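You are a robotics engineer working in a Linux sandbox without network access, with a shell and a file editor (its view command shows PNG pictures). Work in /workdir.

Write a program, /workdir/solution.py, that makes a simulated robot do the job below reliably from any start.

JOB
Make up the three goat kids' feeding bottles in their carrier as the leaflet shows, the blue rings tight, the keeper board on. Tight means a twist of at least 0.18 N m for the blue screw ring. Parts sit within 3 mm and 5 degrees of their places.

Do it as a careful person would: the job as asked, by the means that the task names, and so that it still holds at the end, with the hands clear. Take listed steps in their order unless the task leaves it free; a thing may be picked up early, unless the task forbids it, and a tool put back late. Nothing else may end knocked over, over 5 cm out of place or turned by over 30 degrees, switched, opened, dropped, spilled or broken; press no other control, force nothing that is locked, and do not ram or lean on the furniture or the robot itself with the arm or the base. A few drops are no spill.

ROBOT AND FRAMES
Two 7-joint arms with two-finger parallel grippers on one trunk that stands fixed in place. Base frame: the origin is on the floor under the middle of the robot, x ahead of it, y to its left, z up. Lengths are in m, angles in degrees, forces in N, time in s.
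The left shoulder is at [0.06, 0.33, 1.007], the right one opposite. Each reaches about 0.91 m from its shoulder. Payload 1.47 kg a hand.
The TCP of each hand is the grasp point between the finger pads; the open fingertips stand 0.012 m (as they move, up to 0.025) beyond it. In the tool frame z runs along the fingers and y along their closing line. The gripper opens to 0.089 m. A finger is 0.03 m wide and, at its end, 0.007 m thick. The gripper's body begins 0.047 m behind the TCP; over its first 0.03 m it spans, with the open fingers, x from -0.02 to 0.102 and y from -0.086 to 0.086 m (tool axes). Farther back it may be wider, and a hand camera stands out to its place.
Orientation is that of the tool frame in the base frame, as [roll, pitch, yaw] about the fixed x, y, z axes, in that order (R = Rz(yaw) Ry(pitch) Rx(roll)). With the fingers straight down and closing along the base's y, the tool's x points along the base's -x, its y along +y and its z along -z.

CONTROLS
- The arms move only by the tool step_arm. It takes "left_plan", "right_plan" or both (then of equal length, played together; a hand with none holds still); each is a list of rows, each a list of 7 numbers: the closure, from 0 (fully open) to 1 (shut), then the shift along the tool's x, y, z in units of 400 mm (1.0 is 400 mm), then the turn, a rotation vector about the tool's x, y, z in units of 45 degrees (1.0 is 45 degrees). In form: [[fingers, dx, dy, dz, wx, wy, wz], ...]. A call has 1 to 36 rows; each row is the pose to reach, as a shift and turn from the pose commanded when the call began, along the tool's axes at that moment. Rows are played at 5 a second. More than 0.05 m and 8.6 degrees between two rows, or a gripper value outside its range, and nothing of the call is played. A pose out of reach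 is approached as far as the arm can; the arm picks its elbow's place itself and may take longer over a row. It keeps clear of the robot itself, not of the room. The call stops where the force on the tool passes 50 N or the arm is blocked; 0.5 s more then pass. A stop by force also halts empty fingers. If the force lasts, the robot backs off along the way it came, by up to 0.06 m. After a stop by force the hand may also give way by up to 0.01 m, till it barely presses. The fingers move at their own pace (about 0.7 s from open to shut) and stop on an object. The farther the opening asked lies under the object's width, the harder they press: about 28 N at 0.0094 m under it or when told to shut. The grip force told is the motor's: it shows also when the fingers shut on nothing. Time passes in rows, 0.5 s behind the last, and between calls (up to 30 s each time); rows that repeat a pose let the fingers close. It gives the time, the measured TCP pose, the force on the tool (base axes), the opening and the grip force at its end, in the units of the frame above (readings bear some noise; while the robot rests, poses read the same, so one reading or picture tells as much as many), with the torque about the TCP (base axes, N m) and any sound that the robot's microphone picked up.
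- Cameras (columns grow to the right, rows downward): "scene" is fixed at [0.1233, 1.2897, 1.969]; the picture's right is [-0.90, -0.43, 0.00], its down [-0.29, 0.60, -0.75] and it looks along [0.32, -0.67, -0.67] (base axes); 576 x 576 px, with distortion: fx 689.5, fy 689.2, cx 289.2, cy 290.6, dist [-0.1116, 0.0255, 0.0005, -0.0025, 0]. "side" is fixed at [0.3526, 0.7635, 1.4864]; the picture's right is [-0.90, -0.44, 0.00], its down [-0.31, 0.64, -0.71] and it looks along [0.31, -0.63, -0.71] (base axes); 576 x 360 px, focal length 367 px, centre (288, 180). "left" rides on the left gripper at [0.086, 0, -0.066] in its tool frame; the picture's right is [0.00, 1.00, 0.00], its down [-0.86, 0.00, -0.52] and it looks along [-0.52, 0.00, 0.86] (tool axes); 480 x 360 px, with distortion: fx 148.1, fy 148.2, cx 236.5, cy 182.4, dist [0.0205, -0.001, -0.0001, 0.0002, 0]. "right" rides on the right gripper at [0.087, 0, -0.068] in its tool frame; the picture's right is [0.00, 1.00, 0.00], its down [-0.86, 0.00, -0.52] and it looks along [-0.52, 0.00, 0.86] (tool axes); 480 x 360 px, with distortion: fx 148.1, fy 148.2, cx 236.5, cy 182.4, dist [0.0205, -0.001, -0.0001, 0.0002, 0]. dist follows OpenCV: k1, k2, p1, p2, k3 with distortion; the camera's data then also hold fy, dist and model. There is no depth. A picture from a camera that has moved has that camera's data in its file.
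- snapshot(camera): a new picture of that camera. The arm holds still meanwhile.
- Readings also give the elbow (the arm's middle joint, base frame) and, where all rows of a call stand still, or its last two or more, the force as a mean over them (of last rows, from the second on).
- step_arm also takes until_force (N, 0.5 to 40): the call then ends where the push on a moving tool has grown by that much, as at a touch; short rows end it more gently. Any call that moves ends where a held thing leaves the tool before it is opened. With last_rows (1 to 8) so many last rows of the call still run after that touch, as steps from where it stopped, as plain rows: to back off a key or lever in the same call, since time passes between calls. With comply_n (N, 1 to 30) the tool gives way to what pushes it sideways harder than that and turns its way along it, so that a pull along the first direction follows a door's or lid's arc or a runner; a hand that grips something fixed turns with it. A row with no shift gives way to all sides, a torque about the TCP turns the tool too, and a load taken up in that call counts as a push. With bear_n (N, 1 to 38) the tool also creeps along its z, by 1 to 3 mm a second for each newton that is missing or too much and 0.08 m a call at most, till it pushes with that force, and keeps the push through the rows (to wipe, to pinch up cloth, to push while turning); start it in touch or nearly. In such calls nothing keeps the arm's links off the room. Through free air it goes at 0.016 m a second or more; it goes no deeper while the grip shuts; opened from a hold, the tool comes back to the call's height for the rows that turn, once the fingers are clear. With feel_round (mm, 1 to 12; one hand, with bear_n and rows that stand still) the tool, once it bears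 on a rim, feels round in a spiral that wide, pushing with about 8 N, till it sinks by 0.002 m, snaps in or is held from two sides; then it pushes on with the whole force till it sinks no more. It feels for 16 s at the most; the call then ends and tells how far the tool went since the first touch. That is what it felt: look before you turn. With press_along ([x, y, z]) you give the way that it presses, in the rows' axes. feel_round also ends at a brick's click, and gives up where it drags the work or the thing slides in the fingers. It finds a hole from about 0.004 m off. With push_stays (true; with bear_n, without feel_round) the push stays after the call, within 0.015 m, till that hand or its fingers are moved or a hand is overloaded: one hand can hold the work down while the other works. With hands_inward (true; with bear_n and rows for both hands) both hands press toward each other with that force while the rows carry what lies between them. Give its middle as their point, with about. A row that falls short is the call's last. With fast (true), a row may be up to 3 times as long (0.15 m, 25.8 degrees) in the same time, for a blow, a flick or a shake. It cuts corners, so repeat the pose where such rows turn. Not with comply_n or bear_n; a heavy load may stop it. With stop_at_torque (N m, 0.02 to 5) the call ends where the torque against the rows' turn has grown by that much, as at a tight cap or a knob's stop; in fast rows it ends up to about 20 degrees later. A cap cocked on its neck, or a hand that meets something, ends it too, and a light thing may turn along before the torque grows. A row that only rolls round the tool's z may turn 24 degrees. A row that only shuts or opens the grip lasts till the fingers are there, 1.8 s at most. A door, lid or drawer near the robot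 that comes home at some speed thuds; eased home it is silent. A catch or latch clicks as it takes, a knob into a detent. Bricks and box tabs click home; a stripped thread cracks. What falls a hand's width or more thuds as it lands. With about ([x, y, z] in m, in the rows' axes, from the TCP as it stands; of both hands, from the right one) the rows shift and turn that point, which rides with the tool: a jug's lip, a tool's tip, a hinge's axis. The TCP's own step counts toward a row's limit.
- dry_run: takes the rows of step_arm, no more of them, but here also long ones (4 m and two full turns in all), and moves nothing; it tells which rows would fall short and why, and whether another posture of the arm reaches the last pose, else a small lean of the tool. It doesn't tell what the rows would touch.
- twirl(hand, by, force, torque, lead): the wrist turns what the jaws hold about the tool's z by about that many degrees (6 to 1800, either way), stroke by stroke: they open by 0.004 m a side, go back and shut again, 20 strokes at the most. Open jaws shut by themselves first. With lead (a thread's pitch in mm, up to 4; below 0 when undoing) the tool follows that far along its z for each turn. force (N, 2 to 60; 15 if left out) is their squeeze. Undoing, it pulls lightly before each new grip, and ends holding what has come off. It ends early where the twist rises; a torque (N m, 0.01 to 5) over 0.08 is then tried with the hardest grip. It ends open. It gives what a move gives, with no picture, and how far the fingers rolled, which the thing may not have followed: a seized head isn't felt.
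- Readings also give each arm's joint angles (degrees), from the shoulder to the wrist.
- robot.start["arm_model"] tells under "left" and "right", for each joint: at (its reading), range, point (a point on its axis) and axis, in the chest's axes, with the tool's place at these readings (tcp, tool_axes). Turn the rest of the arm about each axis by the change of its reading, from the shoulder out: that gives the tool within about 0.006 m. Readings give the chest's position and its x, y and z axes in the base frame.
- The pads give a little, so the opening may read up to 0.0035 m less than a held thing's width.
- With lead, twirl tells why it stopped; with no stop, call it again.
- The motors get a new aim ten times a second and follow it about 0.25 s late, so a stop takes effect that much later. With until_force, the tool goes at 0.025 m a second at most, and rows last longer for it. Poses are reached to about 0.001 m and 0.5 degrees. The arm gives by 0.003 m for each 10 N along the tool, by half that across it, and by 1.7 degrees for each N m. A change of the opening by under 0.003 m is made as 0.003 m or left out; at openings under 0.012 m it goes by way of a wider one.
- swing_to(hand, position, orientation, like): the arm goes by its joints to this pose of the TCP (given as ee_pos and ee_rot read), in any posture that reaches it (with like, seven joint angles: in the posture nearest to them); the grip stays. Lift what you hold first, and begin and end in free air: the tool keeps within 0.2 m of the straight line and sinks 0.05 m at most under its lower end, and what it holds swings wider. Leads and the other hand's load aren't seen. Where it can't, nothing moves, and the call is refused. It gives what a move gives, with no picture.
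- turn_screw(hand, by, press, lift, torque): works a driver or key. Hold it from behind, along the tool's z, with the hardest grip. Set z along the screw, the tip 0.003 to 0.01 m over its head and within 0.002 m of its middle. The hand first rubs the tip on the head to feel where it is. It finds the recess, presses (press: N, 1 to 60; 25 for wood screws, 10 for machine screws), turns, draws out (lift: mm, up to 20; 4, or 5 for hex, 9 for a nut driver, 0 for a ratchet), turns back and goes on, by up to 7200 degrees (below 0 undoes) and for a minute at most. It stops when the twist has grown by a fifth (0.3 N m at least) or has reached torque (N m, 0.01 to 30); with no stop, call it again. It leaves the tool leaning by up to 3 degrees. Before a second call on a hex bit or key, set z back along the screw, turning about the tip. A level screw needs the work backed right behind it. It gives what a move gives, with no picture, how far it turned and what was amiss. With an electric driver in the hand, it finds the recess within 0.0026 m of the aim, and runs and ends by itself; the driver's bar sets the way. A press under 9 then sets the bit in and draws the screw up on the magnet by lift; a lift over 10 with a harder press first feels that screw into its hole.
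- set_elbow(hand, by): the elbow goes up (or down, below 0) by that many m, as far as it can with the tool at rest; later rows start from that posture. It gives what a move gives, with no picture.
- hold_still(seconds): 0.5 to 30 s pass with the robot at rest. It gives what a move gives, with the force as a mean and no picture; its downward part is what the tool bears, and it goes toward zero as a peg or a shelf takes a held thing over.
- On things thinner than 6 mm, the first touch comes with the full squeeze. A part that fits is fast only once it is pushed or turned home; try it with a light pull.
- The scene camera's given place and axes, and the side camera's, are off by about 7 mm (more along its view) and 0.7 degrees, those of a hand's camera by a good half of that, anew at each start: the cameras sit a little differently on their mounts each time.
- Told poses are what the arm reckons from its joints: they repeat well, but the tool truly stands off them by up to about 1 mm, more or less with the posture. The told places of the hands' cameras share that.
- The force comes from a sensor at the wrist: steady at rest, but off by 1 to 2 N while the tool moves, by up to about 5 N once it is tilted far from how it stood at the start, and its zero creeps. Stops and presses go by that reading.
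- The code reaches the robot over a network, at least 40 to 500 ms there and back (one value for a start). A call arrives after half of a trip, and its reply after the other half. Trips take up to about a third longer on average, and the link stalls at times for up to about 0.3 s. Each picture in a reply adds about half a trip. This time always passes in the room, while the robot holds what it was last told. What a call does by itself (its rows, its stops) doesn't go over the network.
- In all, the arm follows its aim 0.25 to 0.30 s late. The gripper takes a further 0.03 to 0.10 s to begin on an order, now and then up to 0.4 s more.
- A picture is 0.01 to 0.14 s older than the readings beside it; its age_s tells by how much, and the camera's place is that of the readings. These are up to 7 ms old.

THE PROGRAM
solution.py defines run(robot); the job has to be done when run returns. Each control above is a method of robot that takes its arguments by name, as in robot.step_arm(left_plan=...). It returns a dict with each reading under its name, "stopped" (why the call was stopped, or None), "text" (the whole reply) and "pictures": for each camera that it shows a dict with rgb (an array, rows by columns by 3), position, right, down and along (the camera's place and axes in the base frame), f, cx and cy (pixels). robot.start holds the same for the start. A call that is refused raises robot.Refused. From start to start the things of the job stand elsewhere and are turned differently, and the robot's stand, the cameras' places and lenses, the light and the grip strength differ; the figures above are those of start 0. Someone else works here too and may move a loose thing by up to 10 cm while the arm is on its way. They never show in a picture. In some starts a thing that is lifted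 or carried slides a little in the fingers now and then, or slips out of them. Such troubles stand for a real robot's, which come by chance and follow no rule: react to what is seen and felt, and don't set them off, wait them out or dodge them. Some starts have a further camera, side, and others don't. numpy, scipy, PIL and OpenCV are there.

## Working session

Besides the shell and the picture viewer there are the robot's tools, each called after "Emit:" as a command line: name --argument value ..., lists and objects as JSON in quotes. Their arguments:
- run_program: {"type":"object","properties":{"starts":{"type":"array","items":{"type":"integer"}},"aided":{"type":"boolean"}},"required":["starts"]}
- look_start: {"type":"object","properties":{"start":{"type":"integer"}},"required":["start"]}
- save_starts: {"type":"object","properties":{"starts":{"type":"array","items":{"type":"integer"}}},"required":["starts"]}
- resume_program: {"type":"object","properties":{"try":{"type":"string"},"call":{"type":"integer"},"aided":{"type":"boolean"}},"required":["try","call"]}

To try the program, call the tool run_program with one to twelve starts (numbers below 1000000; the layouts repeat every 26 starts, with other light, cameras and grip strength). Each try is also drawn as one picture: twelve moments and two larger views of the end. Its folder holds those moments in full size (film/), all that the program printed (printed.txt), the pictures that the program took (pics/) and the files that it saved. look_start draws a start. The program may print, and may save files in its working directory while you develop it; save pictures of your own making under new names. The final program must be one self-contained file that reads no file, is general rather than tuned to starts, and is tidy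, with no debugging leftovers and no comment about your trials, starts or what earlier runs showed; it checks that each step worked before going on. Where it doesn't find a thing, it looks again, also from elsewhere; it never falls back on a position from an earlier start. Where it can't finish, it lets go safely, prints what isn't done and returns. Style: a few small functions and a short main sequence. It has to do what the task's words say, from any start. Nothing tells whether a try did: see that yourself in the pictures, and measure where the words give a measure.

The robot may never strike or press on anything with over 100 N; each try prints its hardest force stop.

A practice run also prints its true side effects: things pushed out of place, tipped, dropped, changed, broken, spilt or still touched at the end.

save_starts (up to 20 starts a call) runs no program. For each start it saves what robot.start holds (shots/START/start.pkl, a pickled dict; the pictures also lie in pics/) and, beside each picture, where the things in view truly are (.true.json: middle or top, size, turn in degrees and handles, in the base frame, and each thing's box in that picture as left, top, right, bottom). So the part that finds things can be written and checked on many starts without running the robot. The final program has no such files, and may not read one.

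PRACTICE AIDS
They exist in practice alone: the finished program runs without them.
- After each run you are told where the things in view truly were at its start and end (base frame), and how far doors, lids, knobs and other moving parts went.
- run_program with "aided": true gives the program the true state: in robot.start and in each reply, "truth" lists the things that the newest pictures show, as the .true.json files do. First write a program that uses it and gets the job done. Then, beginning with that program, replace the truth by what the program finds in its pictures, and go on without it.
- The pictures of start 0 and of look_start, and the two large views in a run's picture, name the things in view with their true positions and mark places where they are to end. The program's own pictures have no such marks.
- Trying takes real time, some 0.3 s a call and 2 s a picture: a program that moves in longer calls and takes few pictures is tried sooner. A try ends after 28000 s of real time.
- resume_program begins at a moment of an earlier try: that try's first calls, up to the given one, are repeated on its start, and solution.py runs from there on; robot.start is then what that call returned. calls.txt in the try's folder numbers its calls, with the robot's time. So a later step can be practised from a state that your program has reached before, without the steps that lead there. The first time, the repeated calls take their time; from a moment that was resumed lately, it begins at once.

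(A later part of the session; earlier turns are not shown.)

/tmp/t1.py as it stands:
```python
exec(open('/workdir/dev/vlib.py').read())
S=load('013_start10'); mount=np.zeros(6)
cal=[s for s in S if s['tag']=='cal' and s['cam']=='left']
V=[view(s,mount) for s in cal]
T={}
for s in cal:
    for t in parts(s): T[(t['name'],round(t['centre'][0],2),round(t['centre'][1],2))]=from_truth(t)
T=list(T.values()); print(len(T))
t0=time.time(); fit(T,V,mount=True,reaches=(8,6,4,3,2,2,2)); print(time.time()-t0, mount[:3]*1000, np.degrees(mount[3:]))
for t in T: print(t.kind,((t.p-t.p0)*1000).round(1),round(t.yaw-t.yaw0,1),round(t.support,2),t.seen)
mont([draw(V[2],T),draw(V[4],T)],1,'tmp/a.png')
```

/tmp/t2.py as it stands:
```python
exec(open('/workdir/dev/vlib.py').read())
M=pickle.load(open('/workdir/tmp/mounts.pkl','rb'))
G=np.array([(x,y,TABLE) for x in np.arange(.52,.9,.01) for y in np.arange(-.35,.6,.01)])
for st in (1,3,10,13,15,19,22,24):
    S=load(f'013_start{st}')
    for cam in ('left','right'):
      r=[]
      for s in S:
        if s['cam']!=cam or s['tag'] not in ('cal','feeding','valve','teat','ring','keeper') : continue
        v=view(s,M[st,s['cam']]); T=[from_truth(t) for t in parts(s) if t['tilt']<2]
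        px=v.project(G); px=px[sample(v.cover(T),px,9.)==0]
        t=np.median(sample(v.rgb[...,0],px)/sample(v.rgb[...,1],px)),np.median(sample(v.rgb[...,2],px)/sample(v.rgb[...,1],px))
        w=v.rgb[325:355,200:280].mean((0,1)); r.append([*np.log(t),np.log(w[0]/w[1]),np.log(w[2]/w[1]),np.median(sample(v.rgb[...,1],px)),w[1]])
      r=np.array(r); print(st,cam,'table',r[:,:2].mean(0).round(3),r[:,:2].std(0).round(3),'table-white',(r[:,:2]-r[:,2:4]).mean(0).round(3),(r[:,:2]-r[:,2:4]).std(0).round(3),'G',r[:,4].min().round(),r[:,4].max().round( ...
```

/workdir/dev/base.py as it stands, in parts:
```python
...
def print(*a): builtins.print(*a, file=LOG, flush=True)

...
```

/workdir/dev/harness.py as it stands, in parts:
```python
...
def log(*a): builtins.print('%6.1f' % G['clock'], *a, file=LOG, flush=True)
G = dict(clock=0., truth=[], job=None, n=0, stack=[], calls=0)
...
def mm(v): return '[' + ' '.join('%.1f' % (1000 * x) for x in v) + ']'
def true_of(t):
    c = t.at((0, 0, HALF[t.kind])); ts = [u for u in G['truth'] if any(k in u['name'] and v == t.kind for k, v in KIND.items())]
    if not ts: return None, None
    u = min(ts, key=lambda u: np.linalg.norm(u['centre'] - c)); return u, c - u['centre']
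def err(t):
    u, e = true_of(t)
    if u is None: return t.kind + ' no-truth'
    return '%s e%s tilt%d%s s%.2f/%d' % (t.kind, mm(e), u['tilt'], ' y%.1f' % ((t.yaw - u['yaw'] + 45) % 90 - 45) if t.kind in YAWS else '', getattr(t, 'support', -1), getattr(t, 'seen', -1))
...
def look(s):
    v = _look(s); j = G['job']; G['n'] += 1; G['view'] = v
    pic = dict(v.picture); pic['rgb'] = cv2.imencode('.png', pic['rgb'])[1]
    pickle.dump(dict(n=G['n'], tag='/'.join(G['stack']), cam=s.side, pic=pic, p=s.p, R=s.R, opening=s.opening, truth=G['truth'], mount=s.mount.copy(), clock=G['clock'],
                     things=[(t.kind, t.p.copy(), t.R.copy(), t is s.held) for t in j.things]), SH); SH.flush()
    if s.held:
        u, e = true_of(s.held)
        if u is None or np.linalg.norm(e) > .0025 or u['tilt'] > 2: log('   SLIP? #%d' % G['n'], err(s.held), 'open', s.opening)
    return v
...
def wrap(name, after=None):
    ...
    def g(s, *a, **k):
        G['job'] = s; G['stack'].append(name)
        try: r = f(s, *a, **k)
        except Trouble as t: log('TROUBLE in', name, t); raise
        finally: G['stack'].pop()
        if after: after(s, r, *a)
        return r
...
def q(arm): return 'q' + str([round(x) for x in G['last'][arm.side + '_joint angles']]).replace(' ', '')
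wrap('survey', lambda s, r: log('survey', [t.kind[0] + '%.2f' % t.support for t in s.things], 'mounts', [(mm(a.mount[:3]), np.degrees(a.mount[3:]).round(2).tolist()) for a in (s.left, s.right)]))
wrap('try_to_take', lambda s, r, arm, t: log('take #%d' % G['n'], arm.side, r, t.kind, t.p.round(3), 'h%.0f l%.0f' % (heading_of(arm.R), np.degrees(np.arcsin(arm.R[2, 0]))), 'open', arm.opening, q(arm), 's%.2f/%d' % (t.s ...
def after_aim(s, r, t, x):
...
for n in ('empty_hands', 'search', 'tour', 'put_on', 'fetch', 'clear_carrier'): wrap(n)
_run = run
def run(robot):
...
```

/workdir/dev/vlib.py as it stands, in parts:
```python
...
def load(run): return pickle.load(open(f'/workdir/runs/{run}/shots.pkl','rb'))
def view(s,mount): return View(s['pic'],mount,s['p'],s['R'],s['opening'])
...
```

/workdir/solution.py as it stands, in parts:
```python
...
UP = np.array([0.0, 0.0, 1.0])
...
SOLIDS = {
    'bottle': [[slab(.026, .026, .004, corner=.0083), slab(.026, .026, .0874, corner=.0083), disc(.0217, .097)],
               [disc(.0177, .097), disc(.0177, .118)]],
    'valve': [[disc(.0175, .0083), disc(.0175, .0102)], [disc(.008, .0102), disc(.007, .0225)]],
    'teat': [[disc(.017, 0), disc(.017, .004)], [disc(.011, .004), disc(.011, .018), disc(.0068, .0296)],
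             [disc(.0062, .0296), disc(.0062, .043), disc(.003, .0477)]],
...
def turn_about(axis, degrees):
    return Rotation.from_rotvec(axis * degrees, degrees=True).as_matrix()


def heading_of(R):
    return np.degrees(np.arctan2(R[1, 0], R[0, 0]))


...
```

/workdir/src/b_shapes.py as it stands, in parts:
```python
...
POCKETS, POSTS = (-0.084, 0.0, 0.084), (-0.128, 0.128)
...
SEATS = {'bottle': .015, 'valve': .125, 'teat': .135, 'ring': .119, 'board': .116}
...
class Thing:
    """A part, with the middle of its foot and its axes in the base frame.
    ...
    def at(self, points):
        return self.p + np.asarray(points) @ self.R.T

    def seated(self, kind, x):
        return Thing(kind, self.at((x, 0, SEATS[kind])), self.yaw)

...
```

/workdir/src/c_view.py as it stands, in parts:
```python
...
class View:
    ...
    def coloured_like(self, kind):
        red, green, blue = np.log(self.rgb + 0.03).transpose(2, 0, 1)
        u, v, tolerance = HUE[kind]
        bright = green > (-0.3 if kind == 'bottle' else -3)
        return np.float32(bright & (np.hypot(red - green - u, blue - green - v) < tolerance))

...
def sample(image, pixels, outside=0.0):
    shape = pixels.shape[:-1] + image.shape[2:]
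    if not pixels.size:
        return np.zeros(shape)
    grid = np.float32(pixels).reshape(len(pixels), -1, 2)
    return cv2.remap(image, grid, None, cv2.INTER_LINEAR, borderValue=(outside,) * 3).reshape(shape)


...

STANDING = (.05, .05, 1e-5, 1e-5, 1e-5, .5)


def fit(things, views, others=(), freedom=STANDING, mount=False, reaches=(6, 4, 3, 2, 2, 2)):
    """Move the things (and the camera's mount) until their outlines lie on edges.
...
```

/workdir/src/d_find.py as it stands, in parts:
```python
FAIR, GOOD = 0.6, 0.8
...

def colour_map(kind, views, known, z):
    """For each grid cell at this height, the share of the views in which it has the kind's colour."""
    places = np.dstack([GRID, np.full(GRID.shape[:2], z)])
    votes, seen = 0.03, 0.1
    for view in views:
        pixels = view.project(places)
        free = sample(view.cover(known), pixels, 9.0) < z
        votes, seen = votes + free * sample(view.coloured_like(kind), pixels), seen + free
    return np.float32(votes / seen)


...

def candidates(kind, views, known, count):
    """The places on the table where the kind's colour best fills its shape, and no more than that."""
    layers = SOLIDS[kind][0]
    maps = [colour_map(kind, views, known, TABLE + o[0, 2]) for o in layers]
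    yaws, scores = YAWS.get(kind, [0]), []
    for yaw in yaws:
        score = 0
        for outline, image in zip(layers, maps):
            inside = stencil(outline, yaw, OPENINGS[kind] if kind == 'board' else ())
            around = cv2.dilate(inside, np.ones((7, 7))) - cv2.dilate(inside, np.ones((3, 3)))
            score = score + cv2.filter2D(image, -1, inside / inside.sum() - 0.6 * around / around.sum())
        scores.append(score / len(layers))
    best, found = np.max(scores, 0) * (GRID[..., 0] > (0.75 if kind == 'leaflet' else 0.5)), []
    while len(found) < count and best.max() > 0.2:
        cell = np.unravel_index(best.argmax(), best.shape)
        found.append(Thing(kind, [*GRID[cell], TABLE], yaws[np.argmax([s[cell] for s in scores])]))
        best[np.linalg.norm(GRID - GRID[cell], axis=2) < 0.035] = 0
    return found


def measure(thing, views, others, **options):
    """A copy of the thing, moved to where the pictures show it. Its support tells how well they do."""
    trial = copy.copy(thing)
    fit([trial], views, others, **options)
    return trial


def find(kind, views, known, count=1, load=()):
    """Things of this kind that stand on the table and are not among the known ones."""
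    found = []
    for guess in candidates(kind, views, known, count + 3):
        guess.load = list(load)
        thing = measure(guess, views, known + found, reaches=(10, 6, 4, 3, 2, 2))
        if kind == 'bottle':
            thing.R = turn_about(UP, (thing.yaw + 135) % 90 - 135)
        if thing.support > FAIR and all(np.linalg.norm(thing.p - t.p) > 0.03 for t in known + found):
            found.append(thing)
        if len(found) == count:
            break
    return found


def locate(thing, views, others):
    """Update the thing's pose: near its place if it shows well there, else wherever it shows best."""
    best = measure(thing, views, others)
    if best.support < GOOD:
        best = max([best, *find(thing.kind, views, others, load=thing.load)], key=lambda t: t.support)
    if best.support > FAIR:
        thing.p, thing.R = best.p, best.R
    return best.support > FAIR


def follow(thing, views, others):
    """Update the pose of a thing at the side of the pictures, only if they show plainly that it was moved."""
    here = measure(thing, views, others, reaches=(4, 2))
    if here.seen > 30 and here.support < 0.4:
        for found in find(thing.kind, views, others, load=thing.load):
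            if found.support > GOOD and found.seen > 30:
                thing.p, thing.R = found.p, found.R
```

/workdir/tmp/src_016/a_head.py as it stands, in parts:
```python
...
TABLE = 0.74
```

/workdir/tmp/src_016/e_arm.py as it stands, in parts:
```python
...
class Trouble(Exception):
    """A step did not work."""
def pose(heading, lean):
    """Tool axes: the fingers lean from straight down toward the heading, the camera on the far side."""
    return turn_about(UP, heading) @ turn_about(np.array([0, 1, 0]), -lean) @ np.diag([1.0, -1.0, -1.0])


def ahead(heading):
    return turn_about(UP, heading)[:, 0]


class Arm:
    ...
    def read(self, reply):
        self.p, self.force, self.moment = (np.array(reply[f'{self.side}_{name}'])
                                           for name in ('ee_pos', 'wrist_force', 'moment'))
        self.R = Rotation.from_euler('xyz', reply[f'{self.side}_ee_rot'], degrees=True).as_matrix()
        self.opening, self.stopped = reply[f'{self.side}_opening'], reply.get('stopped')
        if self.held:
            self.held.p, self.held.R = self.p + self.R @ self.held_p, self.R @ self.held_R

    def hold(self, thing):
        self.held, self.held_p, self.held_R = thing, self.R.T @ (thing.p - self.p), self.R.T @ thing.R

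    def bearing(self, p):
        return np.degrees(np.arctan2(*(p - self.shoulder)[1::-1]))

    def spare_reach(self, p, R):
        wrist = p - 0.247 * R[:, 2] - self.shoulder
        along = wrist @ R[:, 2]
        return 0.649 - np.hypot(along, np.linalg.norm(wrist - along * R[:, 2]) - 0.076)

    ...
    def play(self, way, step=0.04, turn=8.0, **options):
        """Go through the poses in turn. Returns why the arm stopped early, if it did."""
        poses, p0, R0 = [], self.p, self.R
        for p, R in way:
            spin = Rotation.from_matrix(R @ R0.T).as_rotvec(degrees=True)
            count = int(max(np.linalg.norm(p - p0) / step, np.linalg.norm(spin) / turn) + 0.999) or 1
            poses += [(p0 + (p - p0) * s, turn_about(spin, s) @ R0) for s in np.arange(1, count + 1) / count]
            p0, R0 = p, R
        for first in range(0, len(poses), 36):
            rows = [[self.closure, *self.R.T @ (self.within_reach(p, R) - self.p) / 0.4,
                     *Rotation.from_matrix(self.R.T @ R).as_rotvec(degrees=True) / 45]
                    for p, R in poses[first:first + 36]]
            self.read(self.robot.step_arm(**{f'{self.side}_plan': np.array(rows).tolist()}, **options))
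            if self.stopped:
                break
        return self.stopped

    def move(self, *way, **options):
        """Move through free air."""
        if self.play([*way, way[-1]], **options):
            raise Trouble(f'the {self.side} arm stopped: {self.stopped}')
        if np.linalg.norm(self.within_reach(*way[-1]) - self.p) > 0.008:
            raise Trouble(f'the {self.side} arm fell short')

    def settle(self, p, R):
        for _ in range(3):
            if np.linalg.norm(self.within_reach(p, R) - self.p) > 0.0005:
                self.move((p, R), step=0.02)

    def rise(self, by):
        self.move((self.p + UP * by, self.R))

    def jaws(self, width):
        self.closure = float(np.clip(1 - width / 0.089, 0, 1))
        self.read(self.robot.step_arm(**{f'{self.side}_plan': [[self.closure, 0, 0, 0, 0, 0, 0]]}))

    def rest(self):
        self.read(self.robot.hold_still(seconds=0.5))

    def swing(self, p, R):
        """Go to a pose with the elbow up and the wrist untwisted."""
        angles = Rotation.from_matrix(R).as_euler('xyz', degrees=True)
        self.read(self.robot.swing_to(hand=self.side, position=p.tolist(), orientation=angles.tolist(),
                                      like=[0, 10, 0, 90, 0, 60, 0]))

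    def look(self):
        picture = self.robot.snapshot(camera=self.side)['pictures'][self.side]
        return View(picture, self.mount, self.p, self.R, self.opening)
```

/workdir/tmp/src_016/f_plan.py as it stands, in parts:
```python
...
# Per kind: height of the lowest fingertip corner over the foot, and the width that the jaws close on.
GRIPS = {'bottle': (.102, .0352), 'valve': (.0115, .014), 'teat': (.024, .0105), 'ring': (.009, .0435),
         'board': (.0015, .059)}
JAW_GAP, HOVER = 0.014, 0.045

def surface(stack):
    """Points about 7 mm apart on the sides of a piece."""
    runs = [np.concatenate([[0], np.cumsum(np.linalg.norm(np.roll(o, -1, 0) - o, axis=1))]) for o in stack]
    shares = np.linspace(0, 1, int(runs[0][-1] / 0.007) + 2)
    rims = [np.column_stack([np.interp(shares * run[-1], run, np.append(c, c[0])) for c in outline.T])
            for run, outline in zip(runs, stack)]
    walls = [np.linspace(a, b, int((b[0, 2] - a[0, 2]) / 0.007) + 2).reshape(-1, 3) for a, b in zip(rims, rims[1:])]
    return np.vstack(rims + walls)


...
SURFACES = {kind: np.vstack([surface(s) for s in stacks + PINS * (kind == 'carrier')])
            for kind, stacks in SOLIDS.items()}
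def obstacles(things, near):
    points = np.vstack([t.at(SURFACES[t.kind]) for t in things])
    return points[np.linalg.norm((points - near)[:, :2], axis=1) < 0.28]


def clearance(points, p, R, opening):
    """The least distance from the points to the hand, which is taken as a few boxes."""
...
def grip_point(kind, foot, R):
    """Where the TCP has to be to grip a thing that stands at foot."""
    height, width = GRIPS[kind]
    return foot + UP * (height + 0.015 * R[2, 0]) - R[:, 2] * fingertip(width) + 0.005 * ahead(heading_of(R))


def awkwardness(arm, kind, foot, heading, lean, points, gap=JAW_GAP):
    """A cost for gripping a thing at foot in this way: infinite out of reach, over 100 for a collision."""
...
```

```bash
cd /workdir && python3 - <<'EOF'
def sub(f, a, b):
    s=open(f).read(); assert s.count(a)==1, (f,a,s.count(a)); open(f,'w').write(s.replace(a,b))
f='src/d_find.py'
sub(f,'''def colour_map(kind, views, known, z):
    """For each grid cell at this height, the share of the views in which it has the kind's colour."""''','''def colour_map(kinds, views, known, z):
    """For each grid cell at this height, the share of the views in which it has one of the kinds' colours."""''')
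sub(f,'''        votes, seen = votes + free * sample(view.coloured_like(kind), pixels), seen + free
''','''        coloured = np.max([view.coloured_like(kind) for kind in kinds], 0)
        votes, seen = votes + free * sample(coloured, pixels), seen + free
''')
sub(f,"def candidates(kind, views, known, count):","def candidates(kind, views, known, count, load=()):")
sub(f,"colour_map(kind, views, known, TABLE + o[0, 2]) for o in layers]","colour_map({kind, *(k for k, _ in load)}, views, known, TABLE + o[0, 2]) for o in layers]")
sub(f,'''    for guess in candidates(kind, views, known, count + 3):
        guess.load = list(load)
        thing = measure(guess, views, known + found, reaches=(10, 6, 4, 3, 2, 2))
''','''    shifts = (*POCKETS, -0.015, 0.015) if kind in ('carrier', 'board') else (0,)
    for guess in candidates(kind, views, known, count + 3, load):
        thing = max((measure(Thing(kind, guess.at((x, 0, 0)), guess.yaw, load), views, known + found,
                             reaches=(10, 6, 4, 3, 2, 2)) for x in shifts), key=lambda t: t.support)
''')
EOF
(python3 dev/t2.py target 016_start{0,1,12,16} > tmp/o1.txt 2>&1 & python3 dev/t2.py target 016_start{24,3,6,7} > tmp/o2.txt 2>&1; wait); cat tmp/o1.txt tmp/o2.txt | grep -v "bottle 0"
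```

```text
016_start0 35 try_to_take teat 0 0.012 False 12
016_start0 88 aim carrier 12 0.04 False 40
016_start1 24 aim carrier 3 0.06 True 84
016_start1 27 try_to_take valve 0 0.04 True 63
016_start1 79 aim carrier 12 0.09 False 90
016_start16 77 aim carrier 12 0.04 False 40
bottle 24 right/wrong/missed [15  0  9]
carrier 82 right/wrong/missed [78  1  3]
valve 24 right/wrong/missed [23  1  0]
teat 32 right/wrong/missed [31  0  1]
ring 49 right/wrong/missed [49  0  0]
board 8 right/wrong/missed [8 0 0]
113s
016_start24 24 aim carrier 3 0.09 True 84
016_start24 70 aim carrier 12 0.02 False 20
016_start3 73 aim carrier 12 0.09 False 90
016_start6 69 aim carrier 12 0.06 False 60
016_start7 73 aim carrier 12 0.02 False 20
bottle 24 right/wrong/missed [17  0  7]
carrier 67 right/wrong/missed [62  1  4]
valve 24 right/wrong/missed [24  0  0]
teat 26 right/wrong/missed [26  0  0]
ring 40 right/wrong/missed [40  0  0]
board 8 right/wrong/missed [8 0 0]
97s
```

```bash
cd /workdir && python3 - <<'EOF'
def sub(f, a, b):
    s=open(f).read(); assert s.count(a)==1, (f,a,s.count(a)); open(f,'w').write(s.replace(a,b))
sub('src/d_find.py',"    if best.support < GOOD:\n","    if best.support < GOOD or np.linalg.norm(best.p - thing.p) > 0.004:\n")
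sub('src/f_plan.py',"'teat': (.024, .0105)","'teat': (.024, .0115)")
f='src/e_arm.py'
sub(f,'''    def hold(self, thing):''','''    def call(self, control, **arguments):
        try:
            self.read(getattr(self.robot, control)(**arguments))
        except self.robot.Refused as refusal:
            raise Trouble(f'the {self.side} arm refused a move: {refusal}') from None

    @property
    def heading(self):
        return heading_of(self.R)

    @property
    def lean(self):
        return np.degrees(np.arcsin(self.R[2, 0]))

    def hold(self, thing):''')
sub(f,"self.read(self.robot.step_arm(**{f'{self.side}_plan': np.array(rows).tolist()}, **options))","self.call('step_arm', **{f'{self.side}_plan': np.array(rows).tolist()}, **options)")
sub(f,"self.read(self.robot.step_arm(**{f'{self.side}_plan': [[self.closure, 0, 0, 0, 0, 0, 0]]}))","self.call('step_arm', **{f'{self.side}_plan': [[self.closure, 0, 0, 0, 0, 0, 0]]})")
sub(f,"self.read(self.robot.hold_still(seconds=0.5))","self.call('hold_still', seconds=0.5)")
sub(f,'''        self.read(self.robot.swing_to(hand=self.side, position=p.tolist(), orientation=angles.tolist(),
                                      like=[0, 10, 0, 90, 0, 60, 0]))''','''        self.call('swing_to', hand=self.side, position=p.tolist(), orientation=angles.tolist(),
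                  like=[0, 10, 0, 90, 0, 60, 0])''')
EOF
cat > src/g_job.py <<'EOF'


# ---------------------------------------------------------------- the job

COUNTS = {'carrier': 1, 'board': 1, 'ring': 3, 'valve': 3, 'teat': 3, 'leaflet': 1, 'bottle': 3}
# Poses for looking over the table: x, y, z, heading, lean.
LOOKOUTS = {'left': [(.66, .17, .95, -15, 5), (.62, .20, .95, -75, 25), (.62, .16, .95, 0, 40),
                     (.62, .22, .95, 55, 20), (.62, .42, .98, 0, 30)],
            'right': [(.64, -.20, .92, 20, 45), (.64, -.12, .92, 70, 15), (.62, -.16, .92, -30, 25),
                      (.55, -.30, .98, 10, 30)]}
# Per kind: the height over its seat at which it is lined up, and how far short of the seat it may touch.
# A squeezed teat stops on the valve's stem and sinks home when let go; a ring stops on the thread.
LANDINGS = {'bottle': (.045, .015), 'valve': (.016, .006), 'teat': (.021, .02), 'ring': (.028, .0125),
            'board': (.03, .01)}
CENTRED_ON = {'valve': 'bottle', 'teat': 'valve', 'ring': 'bottle'}
THREAD_PITCH, THREAD_LENGTH, TIGHT = 0.003, 0.006, 0.26


class Job:
    def __init__(self, robot):
        self.left, self.right = self.arms = Arm(robot, 'left'), Arm(robot, 'right')
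        self.loose = []

    def others(self, thing):
        return [part for t in self.loose if t is not thing for part in (t, *t.riders)]

    def of_kind(self, *kinds):
        return [t for t in self.loose if t.kind in kinds]

    @property
    def carrier(self):
        return self.of_kind('carrier')[0]

    def to_come(self):
        """The bottles as they will stand in the carrier."""
        return [self.carrier.seated(kind, x) for x in POCKETS for kind in ('bottle', 'teat', 'ring')]

    # ------------------------------------------------------------ looking

    def tour(self, arm, shift=0.0):
        self.give_way(arm)
        views = []
        for x, y, z, heading, lean in LOOKOUTS[arm.side]:
            self.travel(arm, np.array([x + shift, y, max(z, self.headroom(arm) - 0.01)]), pose(heading, lean))
            views.append(arm.look())
        return views

    def survey(self):
        """Find everything, and find how each hand camera sits on its bracket."""
        for arm in self.arms:
            arm.swing(*self.home(arm))
        tours = [self.tour(self.right), self.tour(self.left)]
        views = tours[0] + tours[1]
        marks = [t for kind in ('carrier', 'board', 'ring', 'valve', 'teat')
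                 for t in candidates(kind, views, [], COUNTS[kind])]
        for tour in tours:
            fit(marks, tour, mount=True, reaches=(10, 8, 6, 4, 3, 2, 2, 2))
        for shift in (0.04, -0.05, None):
            for kind, count in COUNTS.items():
                self.loose += find(kind, views, self.loose, count - len(self.of_kind(kind)))
            missing = [k for k, count in COUNTS.items() if k != 'leaflet' and len(self.of_kind(k)) < count]
            if not missing:
                return
            if shift:
                views = self.tour(self.right, shift) + self.tour(self.left, shift)
        raise Trouble('these were not found: ' + ', '.join(missing))

    def refresh(self, view, target=None):
        """Measure the target anew, and follow other things that were moved. Returns whether the target shows."""
        seen = target is not None and locate(target, [view], self.others(target))
        for thing in self.loose:
            if thing not in (target, self.left.held, self.right.held) and thing.kind != 'leaflet':
                follow(thing, [view], self.others(thing))
        return seen

    def search(self, thing):
        """Look all over the table for a thing that is not where it was."""
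        if not any(locate(thing, self.tour(arm), self.others(thing)) for arm in self.arms if not arm.held):
            raise Trouble(f'a {thing.kind} is lost or has fallen over')

    def inspect(self, kind, x, view, **options):
        """Measure the part that should be at this place in the carrier."""
        others = [self.carrier.seated(*entry) for entry in self.carrier.load if entry != (kind, x)]
        return measure(self.carrier.seated(kind, x), [view], self.loose + others, **options)

    # ------------------------------------------------------------ moving about

    def home(self, arm):
        return np.array([0.5, 0.42 * arm.sign, 1.0]), pose(0, arm.lean if arm.held else 25)

    def park(self, arm):
        if np.linalg.norm(arm.p - self.home(arm)[0]) > 0.03:
            self.travel(arm, *self.home(arm))

    def give_way(self, arm):
        """Take the other arm out of this one's way."""
        self.park(self.right if arm is self.left else self.left)

    def headroom(self, arm):
        """The height of the TCP at which the hand and its load pass over everything."""
        tops = [t.at(SURFACES[t.kind])[:, 2].max() for t in self.others(arm.held) if t.kind != 'leaflet']
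        return max([TABLE + 0.135, *tops]) + 0.02 + max(0.03, arm.p[2] - arm.held.p[2] if arm.held else 0)

    def travel(self, arm, p, R):
        """Go up, across and down again; a short way is gone directly."""
        if np.linalg.norm((p - arm.p)[:2]) < 0.015 and abs(heading_of(R @ arm.R.T)) < 8:
            return arm.move((p, R))
        z = self.headroom(arm)
        start, end = (q + UP * max(0, z - q[2]) for q in (arm.p, p))
        arm.move((start, arm.R), (end, R), *[(end, R)] * int(p[2] < z - 0.02), (p, R))

    # ------------------------------------------------------------ taking

    def best_grip(self, arm, thing, more=()):
        """The cost of the easiest way to take a thing, and its heading and lean."""
        points = obstacles(self.others(thing) + list(more), thing.p)
        if thing.kind == 'board':
            ways = [((thing.yaw + 180) % 180 - 180, lean) for lean in (10, 15)]
        else:
            ways = [(arm.bearing(thing.p) + twist, lean) for twist in range(-70, 71, 10)
                    for lean in range(15, 31 if arm is self.left else 46, 5)]
        costs = [awkwardness(arm, thing.kind, thing.p, *way, points) + self.seating_cost(thing, *way) for way in ways]
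        return min(zip(costs, ways))

    def seating_cost(self, thing, heading, lean):
        """Square things keep their yaw in the hand, so their grip has to suit the carrier as well."""
        if thing.kind not in ('bottle', 'board'):
            return 0
        seat = self.carrier.seated(*next(step for step in STEPS[len(self.carrier.load):] if step[0] == thing.kind))
        return min(50, awkwardness(self.left, thing.kind, seat.p, heading + seat.yaw - thing.yaw, lean,
                                   obstacles(self.others(thing), seat.p), 0.006))

    def choose_arm(self, thing):
        cost = self.best_grip(self.left, thing)[0]
        if thing.kind in ('bottle', 'board') or cost < 12 or cost <= self.best_grip(self.right, thing)[0]:
            return self.left
        return self.right

    def try_to_take(self, arm, thing):
        """One go at gripping a thing. Returns False if it was not where it was expected."""
        cost, way = self.best_grip(arm, thing)
        if cost > 100:
            raise Trouble(f'there is no room to grip a {thing.kind}')
        R, gap = pose(*way), GRIPS[thing.kind][1] + JAW_GAP
        self.give_way(arm)
        arm.closure = 1 - gap / 0.089
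        self.travel(arm, grip_point(thing.kind, thing.p, R) + UP * HOVER, R)
        for allowed in (0.01, 0.003):
            expected = thing.p
            if not self.refresh(arm.look(), thing):
                arm.rise(HOVER)
                if not self.refresh(arm.look(), thing):
                    self.search(thing)
                return False
            p = grip_point(thing.kind, thing.p, R)
            room = clearance(obstacles(self.others(thing), p), p, R, arm.opening)
            if np.linalg.norm(thing.p - expected) > allowed or room < 0.001:
                return False
            if arm.p[2] > p[2] + 0.01:
                arm.move((p + UP * 0.025, R))
                if arm.play([(p, R)], until_force=6):
                    arm.rise(HOVER)
                    return False
        arm.settle(p, R)
        arm.jaws(0)
        if not is_gripping(arm, thing.kind):
            arm.jaws(gap)
            arm.rise(HOVER)
            return False
        arm.hold(thing)
        arm.held_p[1] = 0
        if thing.kind == 'board':
            arm.held_R = arm.R.T @ turn_about(UP, arm.heading)
        arm.rise(0.02)
        return True

    def take(self, thing):
        """Pick a thing up with the arm that suits it, and return that arm."""
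        for _ in range(8):
            arm = self.choose_arm(thing)
            if self.try_to_take(arm, thing):
                return arm
        raise Trouble(f'a {thing.kind} could not be gripped')

    def fetch(self, kind):
        """Get a thing of this kind into the left hand: first one that sits badly, else the easiest."""
        thing = min(self.of_kind(kind), key=lambda t: (t.p[2] < TABLE + 0.005, self.best_grip(self.left, t)[0], t.p[0]))
        for _ in range(3):
            if self.take(thing) is self.left:
                return thing
            self.set_down(self.right)
        raise Trouble(f'a {kind} could not be passed to the left hand')

    def check_grip(self, arm, view):
        """See how the held thing sits in the fingers now."""
        thing = arm.held
        if not is_gripping(arm, thing.kind):
            raise Trouble(f'a {thing.kind} slipped out of the fingers')
        seen = measure(thing, [view], [], freedom=IN_HAND, reaches=(8, 6, 4, 3, 2, 2))
        if seen.support > FAIR and np.linalg.norm(seen.p - thing.p) > 0.002:
            thing.p, thing.R = seen.p, seen.R
            arm.hold(thing)

    # ------------------------------------------------------------ putting down

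    def lower(self, arm, foot, R, gap):
        """Lower the held thing onto its place. Returns how far short of it the thing came to rest."""
        p = foot - R @ arm.held_p
        if not arm.play([(p + UP * gap, R)], until_force=6):
            arm.settle(p + UP * gap, R)
            arm.play([(p - UP * 0.006, R)], until_force=7 if arm.held.kind in ('bottle', 'board') else 4)
        if not is_gripping(arm, arm.held.kind):
            raise Trouble(f'a {arm.held.kind} slipped out of the fingers')
        return arm.held.p[2] - foot[2]

    def let_go(self, arm, thing, z):
        """Leave the thing standing at this height."""
        arm.held, thing.p, thing.R = None, np.array([*thing.p[:2], z]), turn_about(UP, thing.yaw)
        arm.jaws(GRIPS[thing.kind][1] + 0.007)
        arm.rise(HOVER)

    def free_spot(self, arm):
        """A clear place on the table for the held thing, from which the left arm can take it."""
        thing, spots = arm.held, []
        points = np.vstack([t.at(SURFACES[t.kind]) for t in self.others(thing) + self.to_come()])
        tree, rim = cKDTree(points[:, :2]), (SOLIDS[thing.kind][0][0] @ thing.R.T)[:, :2]
        for x in np.arange(0.56, 0.8, 0.02):
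            for y in np.arange(-0.2, 0.6, 0.02):
                foot, room = np.array([x, y, TABLE]), tree.query(np.vstack([rim, rim / 2]) + (x, y))[0].min()
                if room > 0.015:
                    near = points[np.linalg.norm(points - foot, axis=1) < 0.28]
                    cost = sum(awkwardness(a, thing.kind, foot, self.putting_heading(a, foot), lean, near)
                               for a, lean in ((arm, arm.lean), (self.left, 20)))
                    spots.append((cost + 0.1 / min(room, 0.06) + np.linalg.norm(foot - thing.p), x, y))
        if not spots or min(spots)[0] > 100:
            raise Trouble(f'there is no free place for a {thing.kind}')
        return np.array([*min(spots)[1:], TABLE])

    def putting_heading(self, arm, foot):
        return arm.heading if arm.held and arm.held.kind in ('bottle', 'board') else arm.bearing(foot)

    def set_down(self, arm):
        """Stand the held thing on a free place on the table."""
        thing = arm.held
        self.give_way(arm)
        for _ in range(3):
            foot = self.free_spot(arm)
            R = pose(self.putting_heading(arm, foot), arm.lean)
            self.travel(arm, foot - R @ arm.held_p + UP * 0.07, R)
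            view, places = arm.look(), [t.p for t in self.others(thing)]
            self.check_grip(arm, view)
            self.refresh(view)
            if np.allclose(places, [t.p for t in self.others(thing)]) and self.lower(arm, foot, R, 0.012) < 0.012:
                return self.let_go(arm, thing, TABLE)
        raise Trouble(f'a {thing.kind} could not be put down')

    def clear_carrier(self):
        """Move away the parts that could not be reached once the bottles stand in the carrier."""
        for thing in self.of_kind('valve', 'teat', 'ring', 'board'):
            arms, limit = ([self.left], 100) if thing.kind == 'board' else (self.arms, 25)
            now, later = (min(self.best_grip(arm, thing, more)[0] for arm in arms) for more in ((), self.to_come()))
            if later > max(limit, now + 5):
                self.set_down(self.take(thing))

    # ------------------------------------------------------------ seating

    def seat_pose(self, thing, foot):
        """The tool's axes for seating the held thing upright."""
        arm = self.left
        upright = turn_about(UP, self.carrier.yaw) @ arm.held_R.T
        if thing.kind in ('bottle', 'board'):
            return upright
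        lean, points = np.degrees(np.arcsin(upright[2, 0])), obstacles(self.others(thing), foot)
        points = points[np.linalg.norm((points - foot)[:, :2], axis=1) > 0.033]
        heading = min(arm.bearing(foot) + np.arange(-40, 41, 10),
                      key=lambda h: awkwardness(arm, thing.kind, foot, h, lean, points, 0.007))
        return turn_about(UP, heading - heading_of(upright)) @ upright

    def aim(self, thing, x):
        """Measure the seat from just in front of it, with the held thing in the same picture."""
        arm = self.left
        for _ in range(4):
            expected = self.carrier.seated(thing.kind, x).p
            R = self.seat_pose(thing, expected)
            back = 0.1 * ahead(heading_of(R) + 90) if thing.kind == 'board' else 0.045 * ahead(heading_of(R))
            self.give_way(arm)
            self.travel(arm, np.array([*(expected - R @ arm.held_p)[:2], self.headroom(arm)]) - back, R)
            view = arm.look()
            self.check_grip(arm, view)
            if not self.refresh(view, self.carrier):
                self.search(self.carrier)
                continue
            foot = self.carrier.seated(thing.kind, x).p
            below = self.inspect(CENTRED_ON[thing.kind], x, view) if thing.kind in CENTRED_ON else None
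            if below:
                foot[:2] = below.p[:2]
            if np.linalg.norm(foot - expected) < 0.006 and (not below or below.support > FAIR):
                return foot
        raise Trouble(f'the place for a {thing.kind} could not be seen')

    def put_on(self, thing, x):
        """Lower the held thing onto its seat, and return the seat."""
        arm, (gap, allowed) = self.left, LANDINGS[thing.kind]
        for _ in range(3):
            foot = self.aim(thing, x)
            R = self.seat_pose(thing, foot)
            arm.move((np.array([*(foot - R @ arm.held_p)[:2], arm.p[2]]), R))
            if -0.005 < self.lower(arm, foot, R, gap) < allowed:
                return foot
        raise Trouble(f'a {thing.kind} does not go home')

    def sits(self, kind, x):
        """Look whether a part that was let go sits in its place."""
        part = self.inspect(kind, x, self.left.look(), freedom=ON_SEAT)
        offset = part.p - self.carrier.seated(kind, x).p
        return part.support > FAIR and np.hypot(*offset[:2]) < 0.004 and abs(offset[2]) < (
            0.008 if kind == 'teat' else 0.005)

    # ------------------------------------------------------------ screwing

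    def turn_ring(self, foot, heading, lean, sink=0.0, step=8.0, **options):
        """Turn the hand about the ring's axis. Returns why it stopped early, if it did."""
        arm = self.left
        offset = arm.R.T @ (foot - arm.p)
        shares = np.linspace(0, 1, int(abs(heading - arm.heading) / step) + 2)[1:]
        axes = [pose(arm.heading + (heading - arm.heading) * s, lean) for s in shares]
        return arm.play([(foot - UP * sink * s - R @ offset, R) for s, R in zip(shares, axes)],
                        turn=step + 0.5, **options)

    def twist(self, foot):
        arm = self.left
        arm.rest()
        return (arm.moment + np.cross(arm.p - foot, arm.force))[2]

    def regrip_ring(self, foot, heading):
        """Take the ring anew at this heading. Returns the twist that the open hand reads."""
        arm, R = self.left, pose(heading, 20)
        arm.jaws(0.051)
        self.turn_ring(foot, heading, 20, step=20, fast=True)
        arm.settle(grip_point('ring', foot, R), R)
        slack = self.twist(foot)
        arm.jaws(0)
        if not is_gripping(arm, 'ring'):
            raise Trouble('a ring is not on its bottle')
        return slack

    def is_tight(self, foot, slack):
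        """Turn on in small steps, until the ring holds the twist at rest."""
        for _ in range(6):
            if self.twist(foot) - slack > TIGHT:
                return True
            self.turn_ring(foot, self.left.heading - 2, 20)
        return self.twist(foot) - slack > TIGHT

    def screw(self, seat):
        """Screw the held ring down, stroke by stroke. One that binds in its first turn is undone again."""
        arm, turned, tight = self.left, 0.0, False
        span = [h for h in arm.bearing(seat) + np.arange(-60, 71, 5)
                if arm.spare_reach(grip_point('ring', seat, pose(h, 20)), pose(h, 20)) > 0.013]
        self.turn_ring(seat, arm.heading - 30, arm.lean, 0.001)
        while not tight:
            if turned > 1500:
                raise Trouble('a ring does not come tight')
            foot = seat + UP * max(0.002, THREAD_LENGTH - THREAD_PITCH * turned / 360)
            slack = self.regrip_ring(foot, span[-1])
            tight = self.turn_ring(foot, span[0], 20, 0.0015, stop_at_torque=0.17) and self.is_tight(foot, slack)
            turned += span[-1] - arm.heading
        if turned < 360:
            for _ in np.arange(0, turned + 150, span[-1] - span[0]):
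                self.regrip_ring(foot, span[0])
                self.turn_ring(foot, span[-1], 20, -0.001)
            raise Trouble('a ring binds on its thread')

    # ------------------------------------------------------------ steps

    def fit_part(self, kind, x):
        if kind == 'bottle':
            self.clear_carrier()
        thing = self.fetch(kind)
        seat = self.put_on(thing, x)
        self.left.held = None
        try:
            if kind == 'ring':
                self.screw(seat)
        finally:
            self.let_go(self.left, thing, seat[2] + THREAD_LENGTH * (kind == 'ring'))
        self.loose.remove(thing)
        if kind != 'ring' and not self.sits(kind, x):
            self.loose.append(thing)
            raise Trouble(f'a {kind} did not stay in its place')
        self.carrier.load.append((kind, x))

    def empty_hands(self):
        """Put down what is still held. What has slipped out is expected on the table below."""
        for arm in self.arms:
            if arm.held and is_gripping(arm, arm.held.kind):
                self.set_down(arm)
            elif arm.held:
                self.let_go(arm, arm.held, TABLE)

    def do_step(self, kind, x):
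        for tries_left in range(4, -1, -1):
            try:
                self.empty_hands()
                return self.fit_part(kind, x)
            except Trouble:
                if not tries_left:
                    raise

    def withdraw(self):
        try:
            self.empty_hands()
            for arm in self.arms:
                self.park(arm)
        except Trouble as trouble:
            print(f'The hands could not be cleared: {trouble}.')


STEPS = [(kind, x) for kind in ('bottle', 'valve', 'teat', 'ring') for x in POCKETS[::-1]] + [('board', 0.0)]


def run(robot):
    job, steps = Job(robot), list(STEPS)
    try:
        job.survey()
        while steps:
            job.do_step(*steps[0])
            steps.pop(0)
    except Trouble as trouble:
        print(f'Stopped: {trouble}. Not fitted:', ', '.join(kind for kind, _ in steps))
    job.withdraw()
EOF
python3 - <<'EOF'
def sub(f, a, b):
    s=open(f).read(); assert s.count(a)==1, (f,a,s.count(a)); open(f,'w').write(s.replace(a,b))
sub('/workdir/src/c_view.py',"STANDING = (.05, .05, 1e-5, 1e-5, 1e-5, .5)\n","""# How far a fit may expect to shift (m) and turn (rad) a thing.
STANDING = (.05, .05, 1e-5, 1e-5, 1e-5, .5)
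IN_HAND = (.001, .001, .006, .03, .03, .03)
ON_SEAT = (.004, .004, .006, .05, .05, .2)
""")
sub('/workdir/src/f_plan.py',"def surface(stack):","""def is_gripping(arm, kind):
    return abs(arm.opening - GRIPS[kind][1]) < 0.004


def surface(stack):""")
sub('/workdir/src/d_find.py',"""    for guess in candidates(kind, views, known, count + 3, load):
""","""    for guess in candidates(kind, views, known, count + 3, load) if count else ():
""")
f='/workdir/dev/harness.py'
s=open(f).read()
s=s.replace("for t in j.things]), SH)","for t in j.others(None)]), SH)").replace("'%.2f' % t.support for t in s.things]","'%.2f' % t.support for t in s.loose]")
i=s.index("wrap('try_to_take'"); j=s.index("_run = run")
s=s[:i]+'''wrap('try_to_take', lambda s, r, arm, t: log('take #%d' % G['n'], arm.side, r, t.kind, t.p.round(3), 'h%.0f l%.0f' % (arm.heading, arm.lean), 'open', arm.opening, q(arm)))
def after_aim(s, r, t, x):
    tg = s.carrier if t.kind in ('bottle', 'board') else Thing(CENTRED_ON[t.kind], [*r[:2], TABLE + SEATS[CENTRED_ON[t.kind]]]); a, b = true_of(t)[1], true_of(tg)[1]
    log(' aim #%d' % G['n'], 'held', err(t), '| target', err(tg), '| MISS', mm((b - a)[:2]) if a is not None and b is not None else None)
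wrap('aim', after_aim)
wrap('lower', lambda s, r, arm, foot, *a: log('  lower', arm.held.kind, 'short %.1f' % (r * 1000), 'lat', mm((arm.held.p - foot)[:2]), 'f', arm.force, 'stop', bool(arm.stopped), q(arm), 'call', G['calls'], 'REJ' if foot[2] > .745 and not -.005 < r < LANDINGS[arm.held.kind][1] else ''))
wrap('set_down', lambda s, r, arm: log('set_down', arm.side, arm.p.round(3)))
wrap('twist', lambda s, r, foot: log('    twist %.3f h%.0f' % (r, s.left.heading), 'f', s.left.force, 'z %.4f' % s.left.p[2], 'open', s.left.opening))
def after_tight(s, r, foot, slack): G['tw'] = (s.left.moment + np.cross(s.left.p - foot, s.left.force))[2] - slack
wrap('is_tight', after_tight)
wrap('screw', lambda s, r, seat: log('  screwed twist %.2f' % G['tw']))
wrap('fit_part', lambda s, r, kind, x: log('DONE #%d' % G['n'], kind, 'call', G['calls']))
def after_sits(s, r, kind, x):
    u = s.inspect(kind, x, G['view'], freedom=ON_SEAT); t = true_of(u)[0]
    log('  sits', kind, r, mm(u.p - s.carrier.seated(kind, x).p), 'tilt %.1f' % np.degrees(np.arccos(u.R[2, 2])), 's%.2f' % u.support, t and (t['centre'], t['tilt']))
wrap('sits', after_sits)
_refresh = Job.refresh
def refresh(s, view, target=None):
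    was = [(t, t.p.copy()) for t in s.loose]; r = _refresh(s, view, target)
    for t, p in was:
        if np.linalg.norm(t.p - p) > .008: log('  MOVED #%d' % G['n'], 'target' if t is target else 'side', t.p[:2].round(3), 'by', mm((t.p - p)[:2]), err(t))
    if target and not r: log('  UNSEEN #%d' % G['n'], err(target))
    return r
Job.refresh = refresh
wrap('search', lambda s, r, t: log('  SEARCHED', err(t)))
for n in ('empty_hands', 'tour', 'put_on', 'fetch', 'clear_carrier'): wrap(n)
'''+s[j:]
s=s.replace("except Trouble as t: log('TROUBLE in', name, t); raise","except Trouble as t:\n            if G.get('tr') is not t: G['tr'] = t; log('TROUBLE in', name, t, 'call', G['calls'])\n            raise")
s=s.replace("""('v' == ""","XX")
open(f,'w').write(s)
EOF
cat > dev/brief <<'EOF'
#!/bin/bash
# dev/brief RUNPREFIX : only the unusual lines
cd /workdir; for d in runs/$1*; do echo "== $d $(grep -c DONE $d/log.txt) done; passes $(grep -c set_down $d/log.txt); twists $(grep screwed $d/log.txt | awk '{printf "%s ", $4}') $(tail -1 $d/log.txt)"; grep -E "TEXT|DROP|SLIP|TROUBLE|Error|line |take.*False|sits.*False|REJ|MOVED|UNSEEN|SEARCHED" $d/log.txt | sed -E 's/ q\[[^]]*\]//; s/ f \[[^]]*\]//; s/ s-?[0-9.]+\/-?[0-9]+//' | cut -c1-${W:-170}; done
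EOF
dev/mk h; python3 -m pyflakes solution.py 2>/dev/null | head
```

```text
1038 solution.py
```

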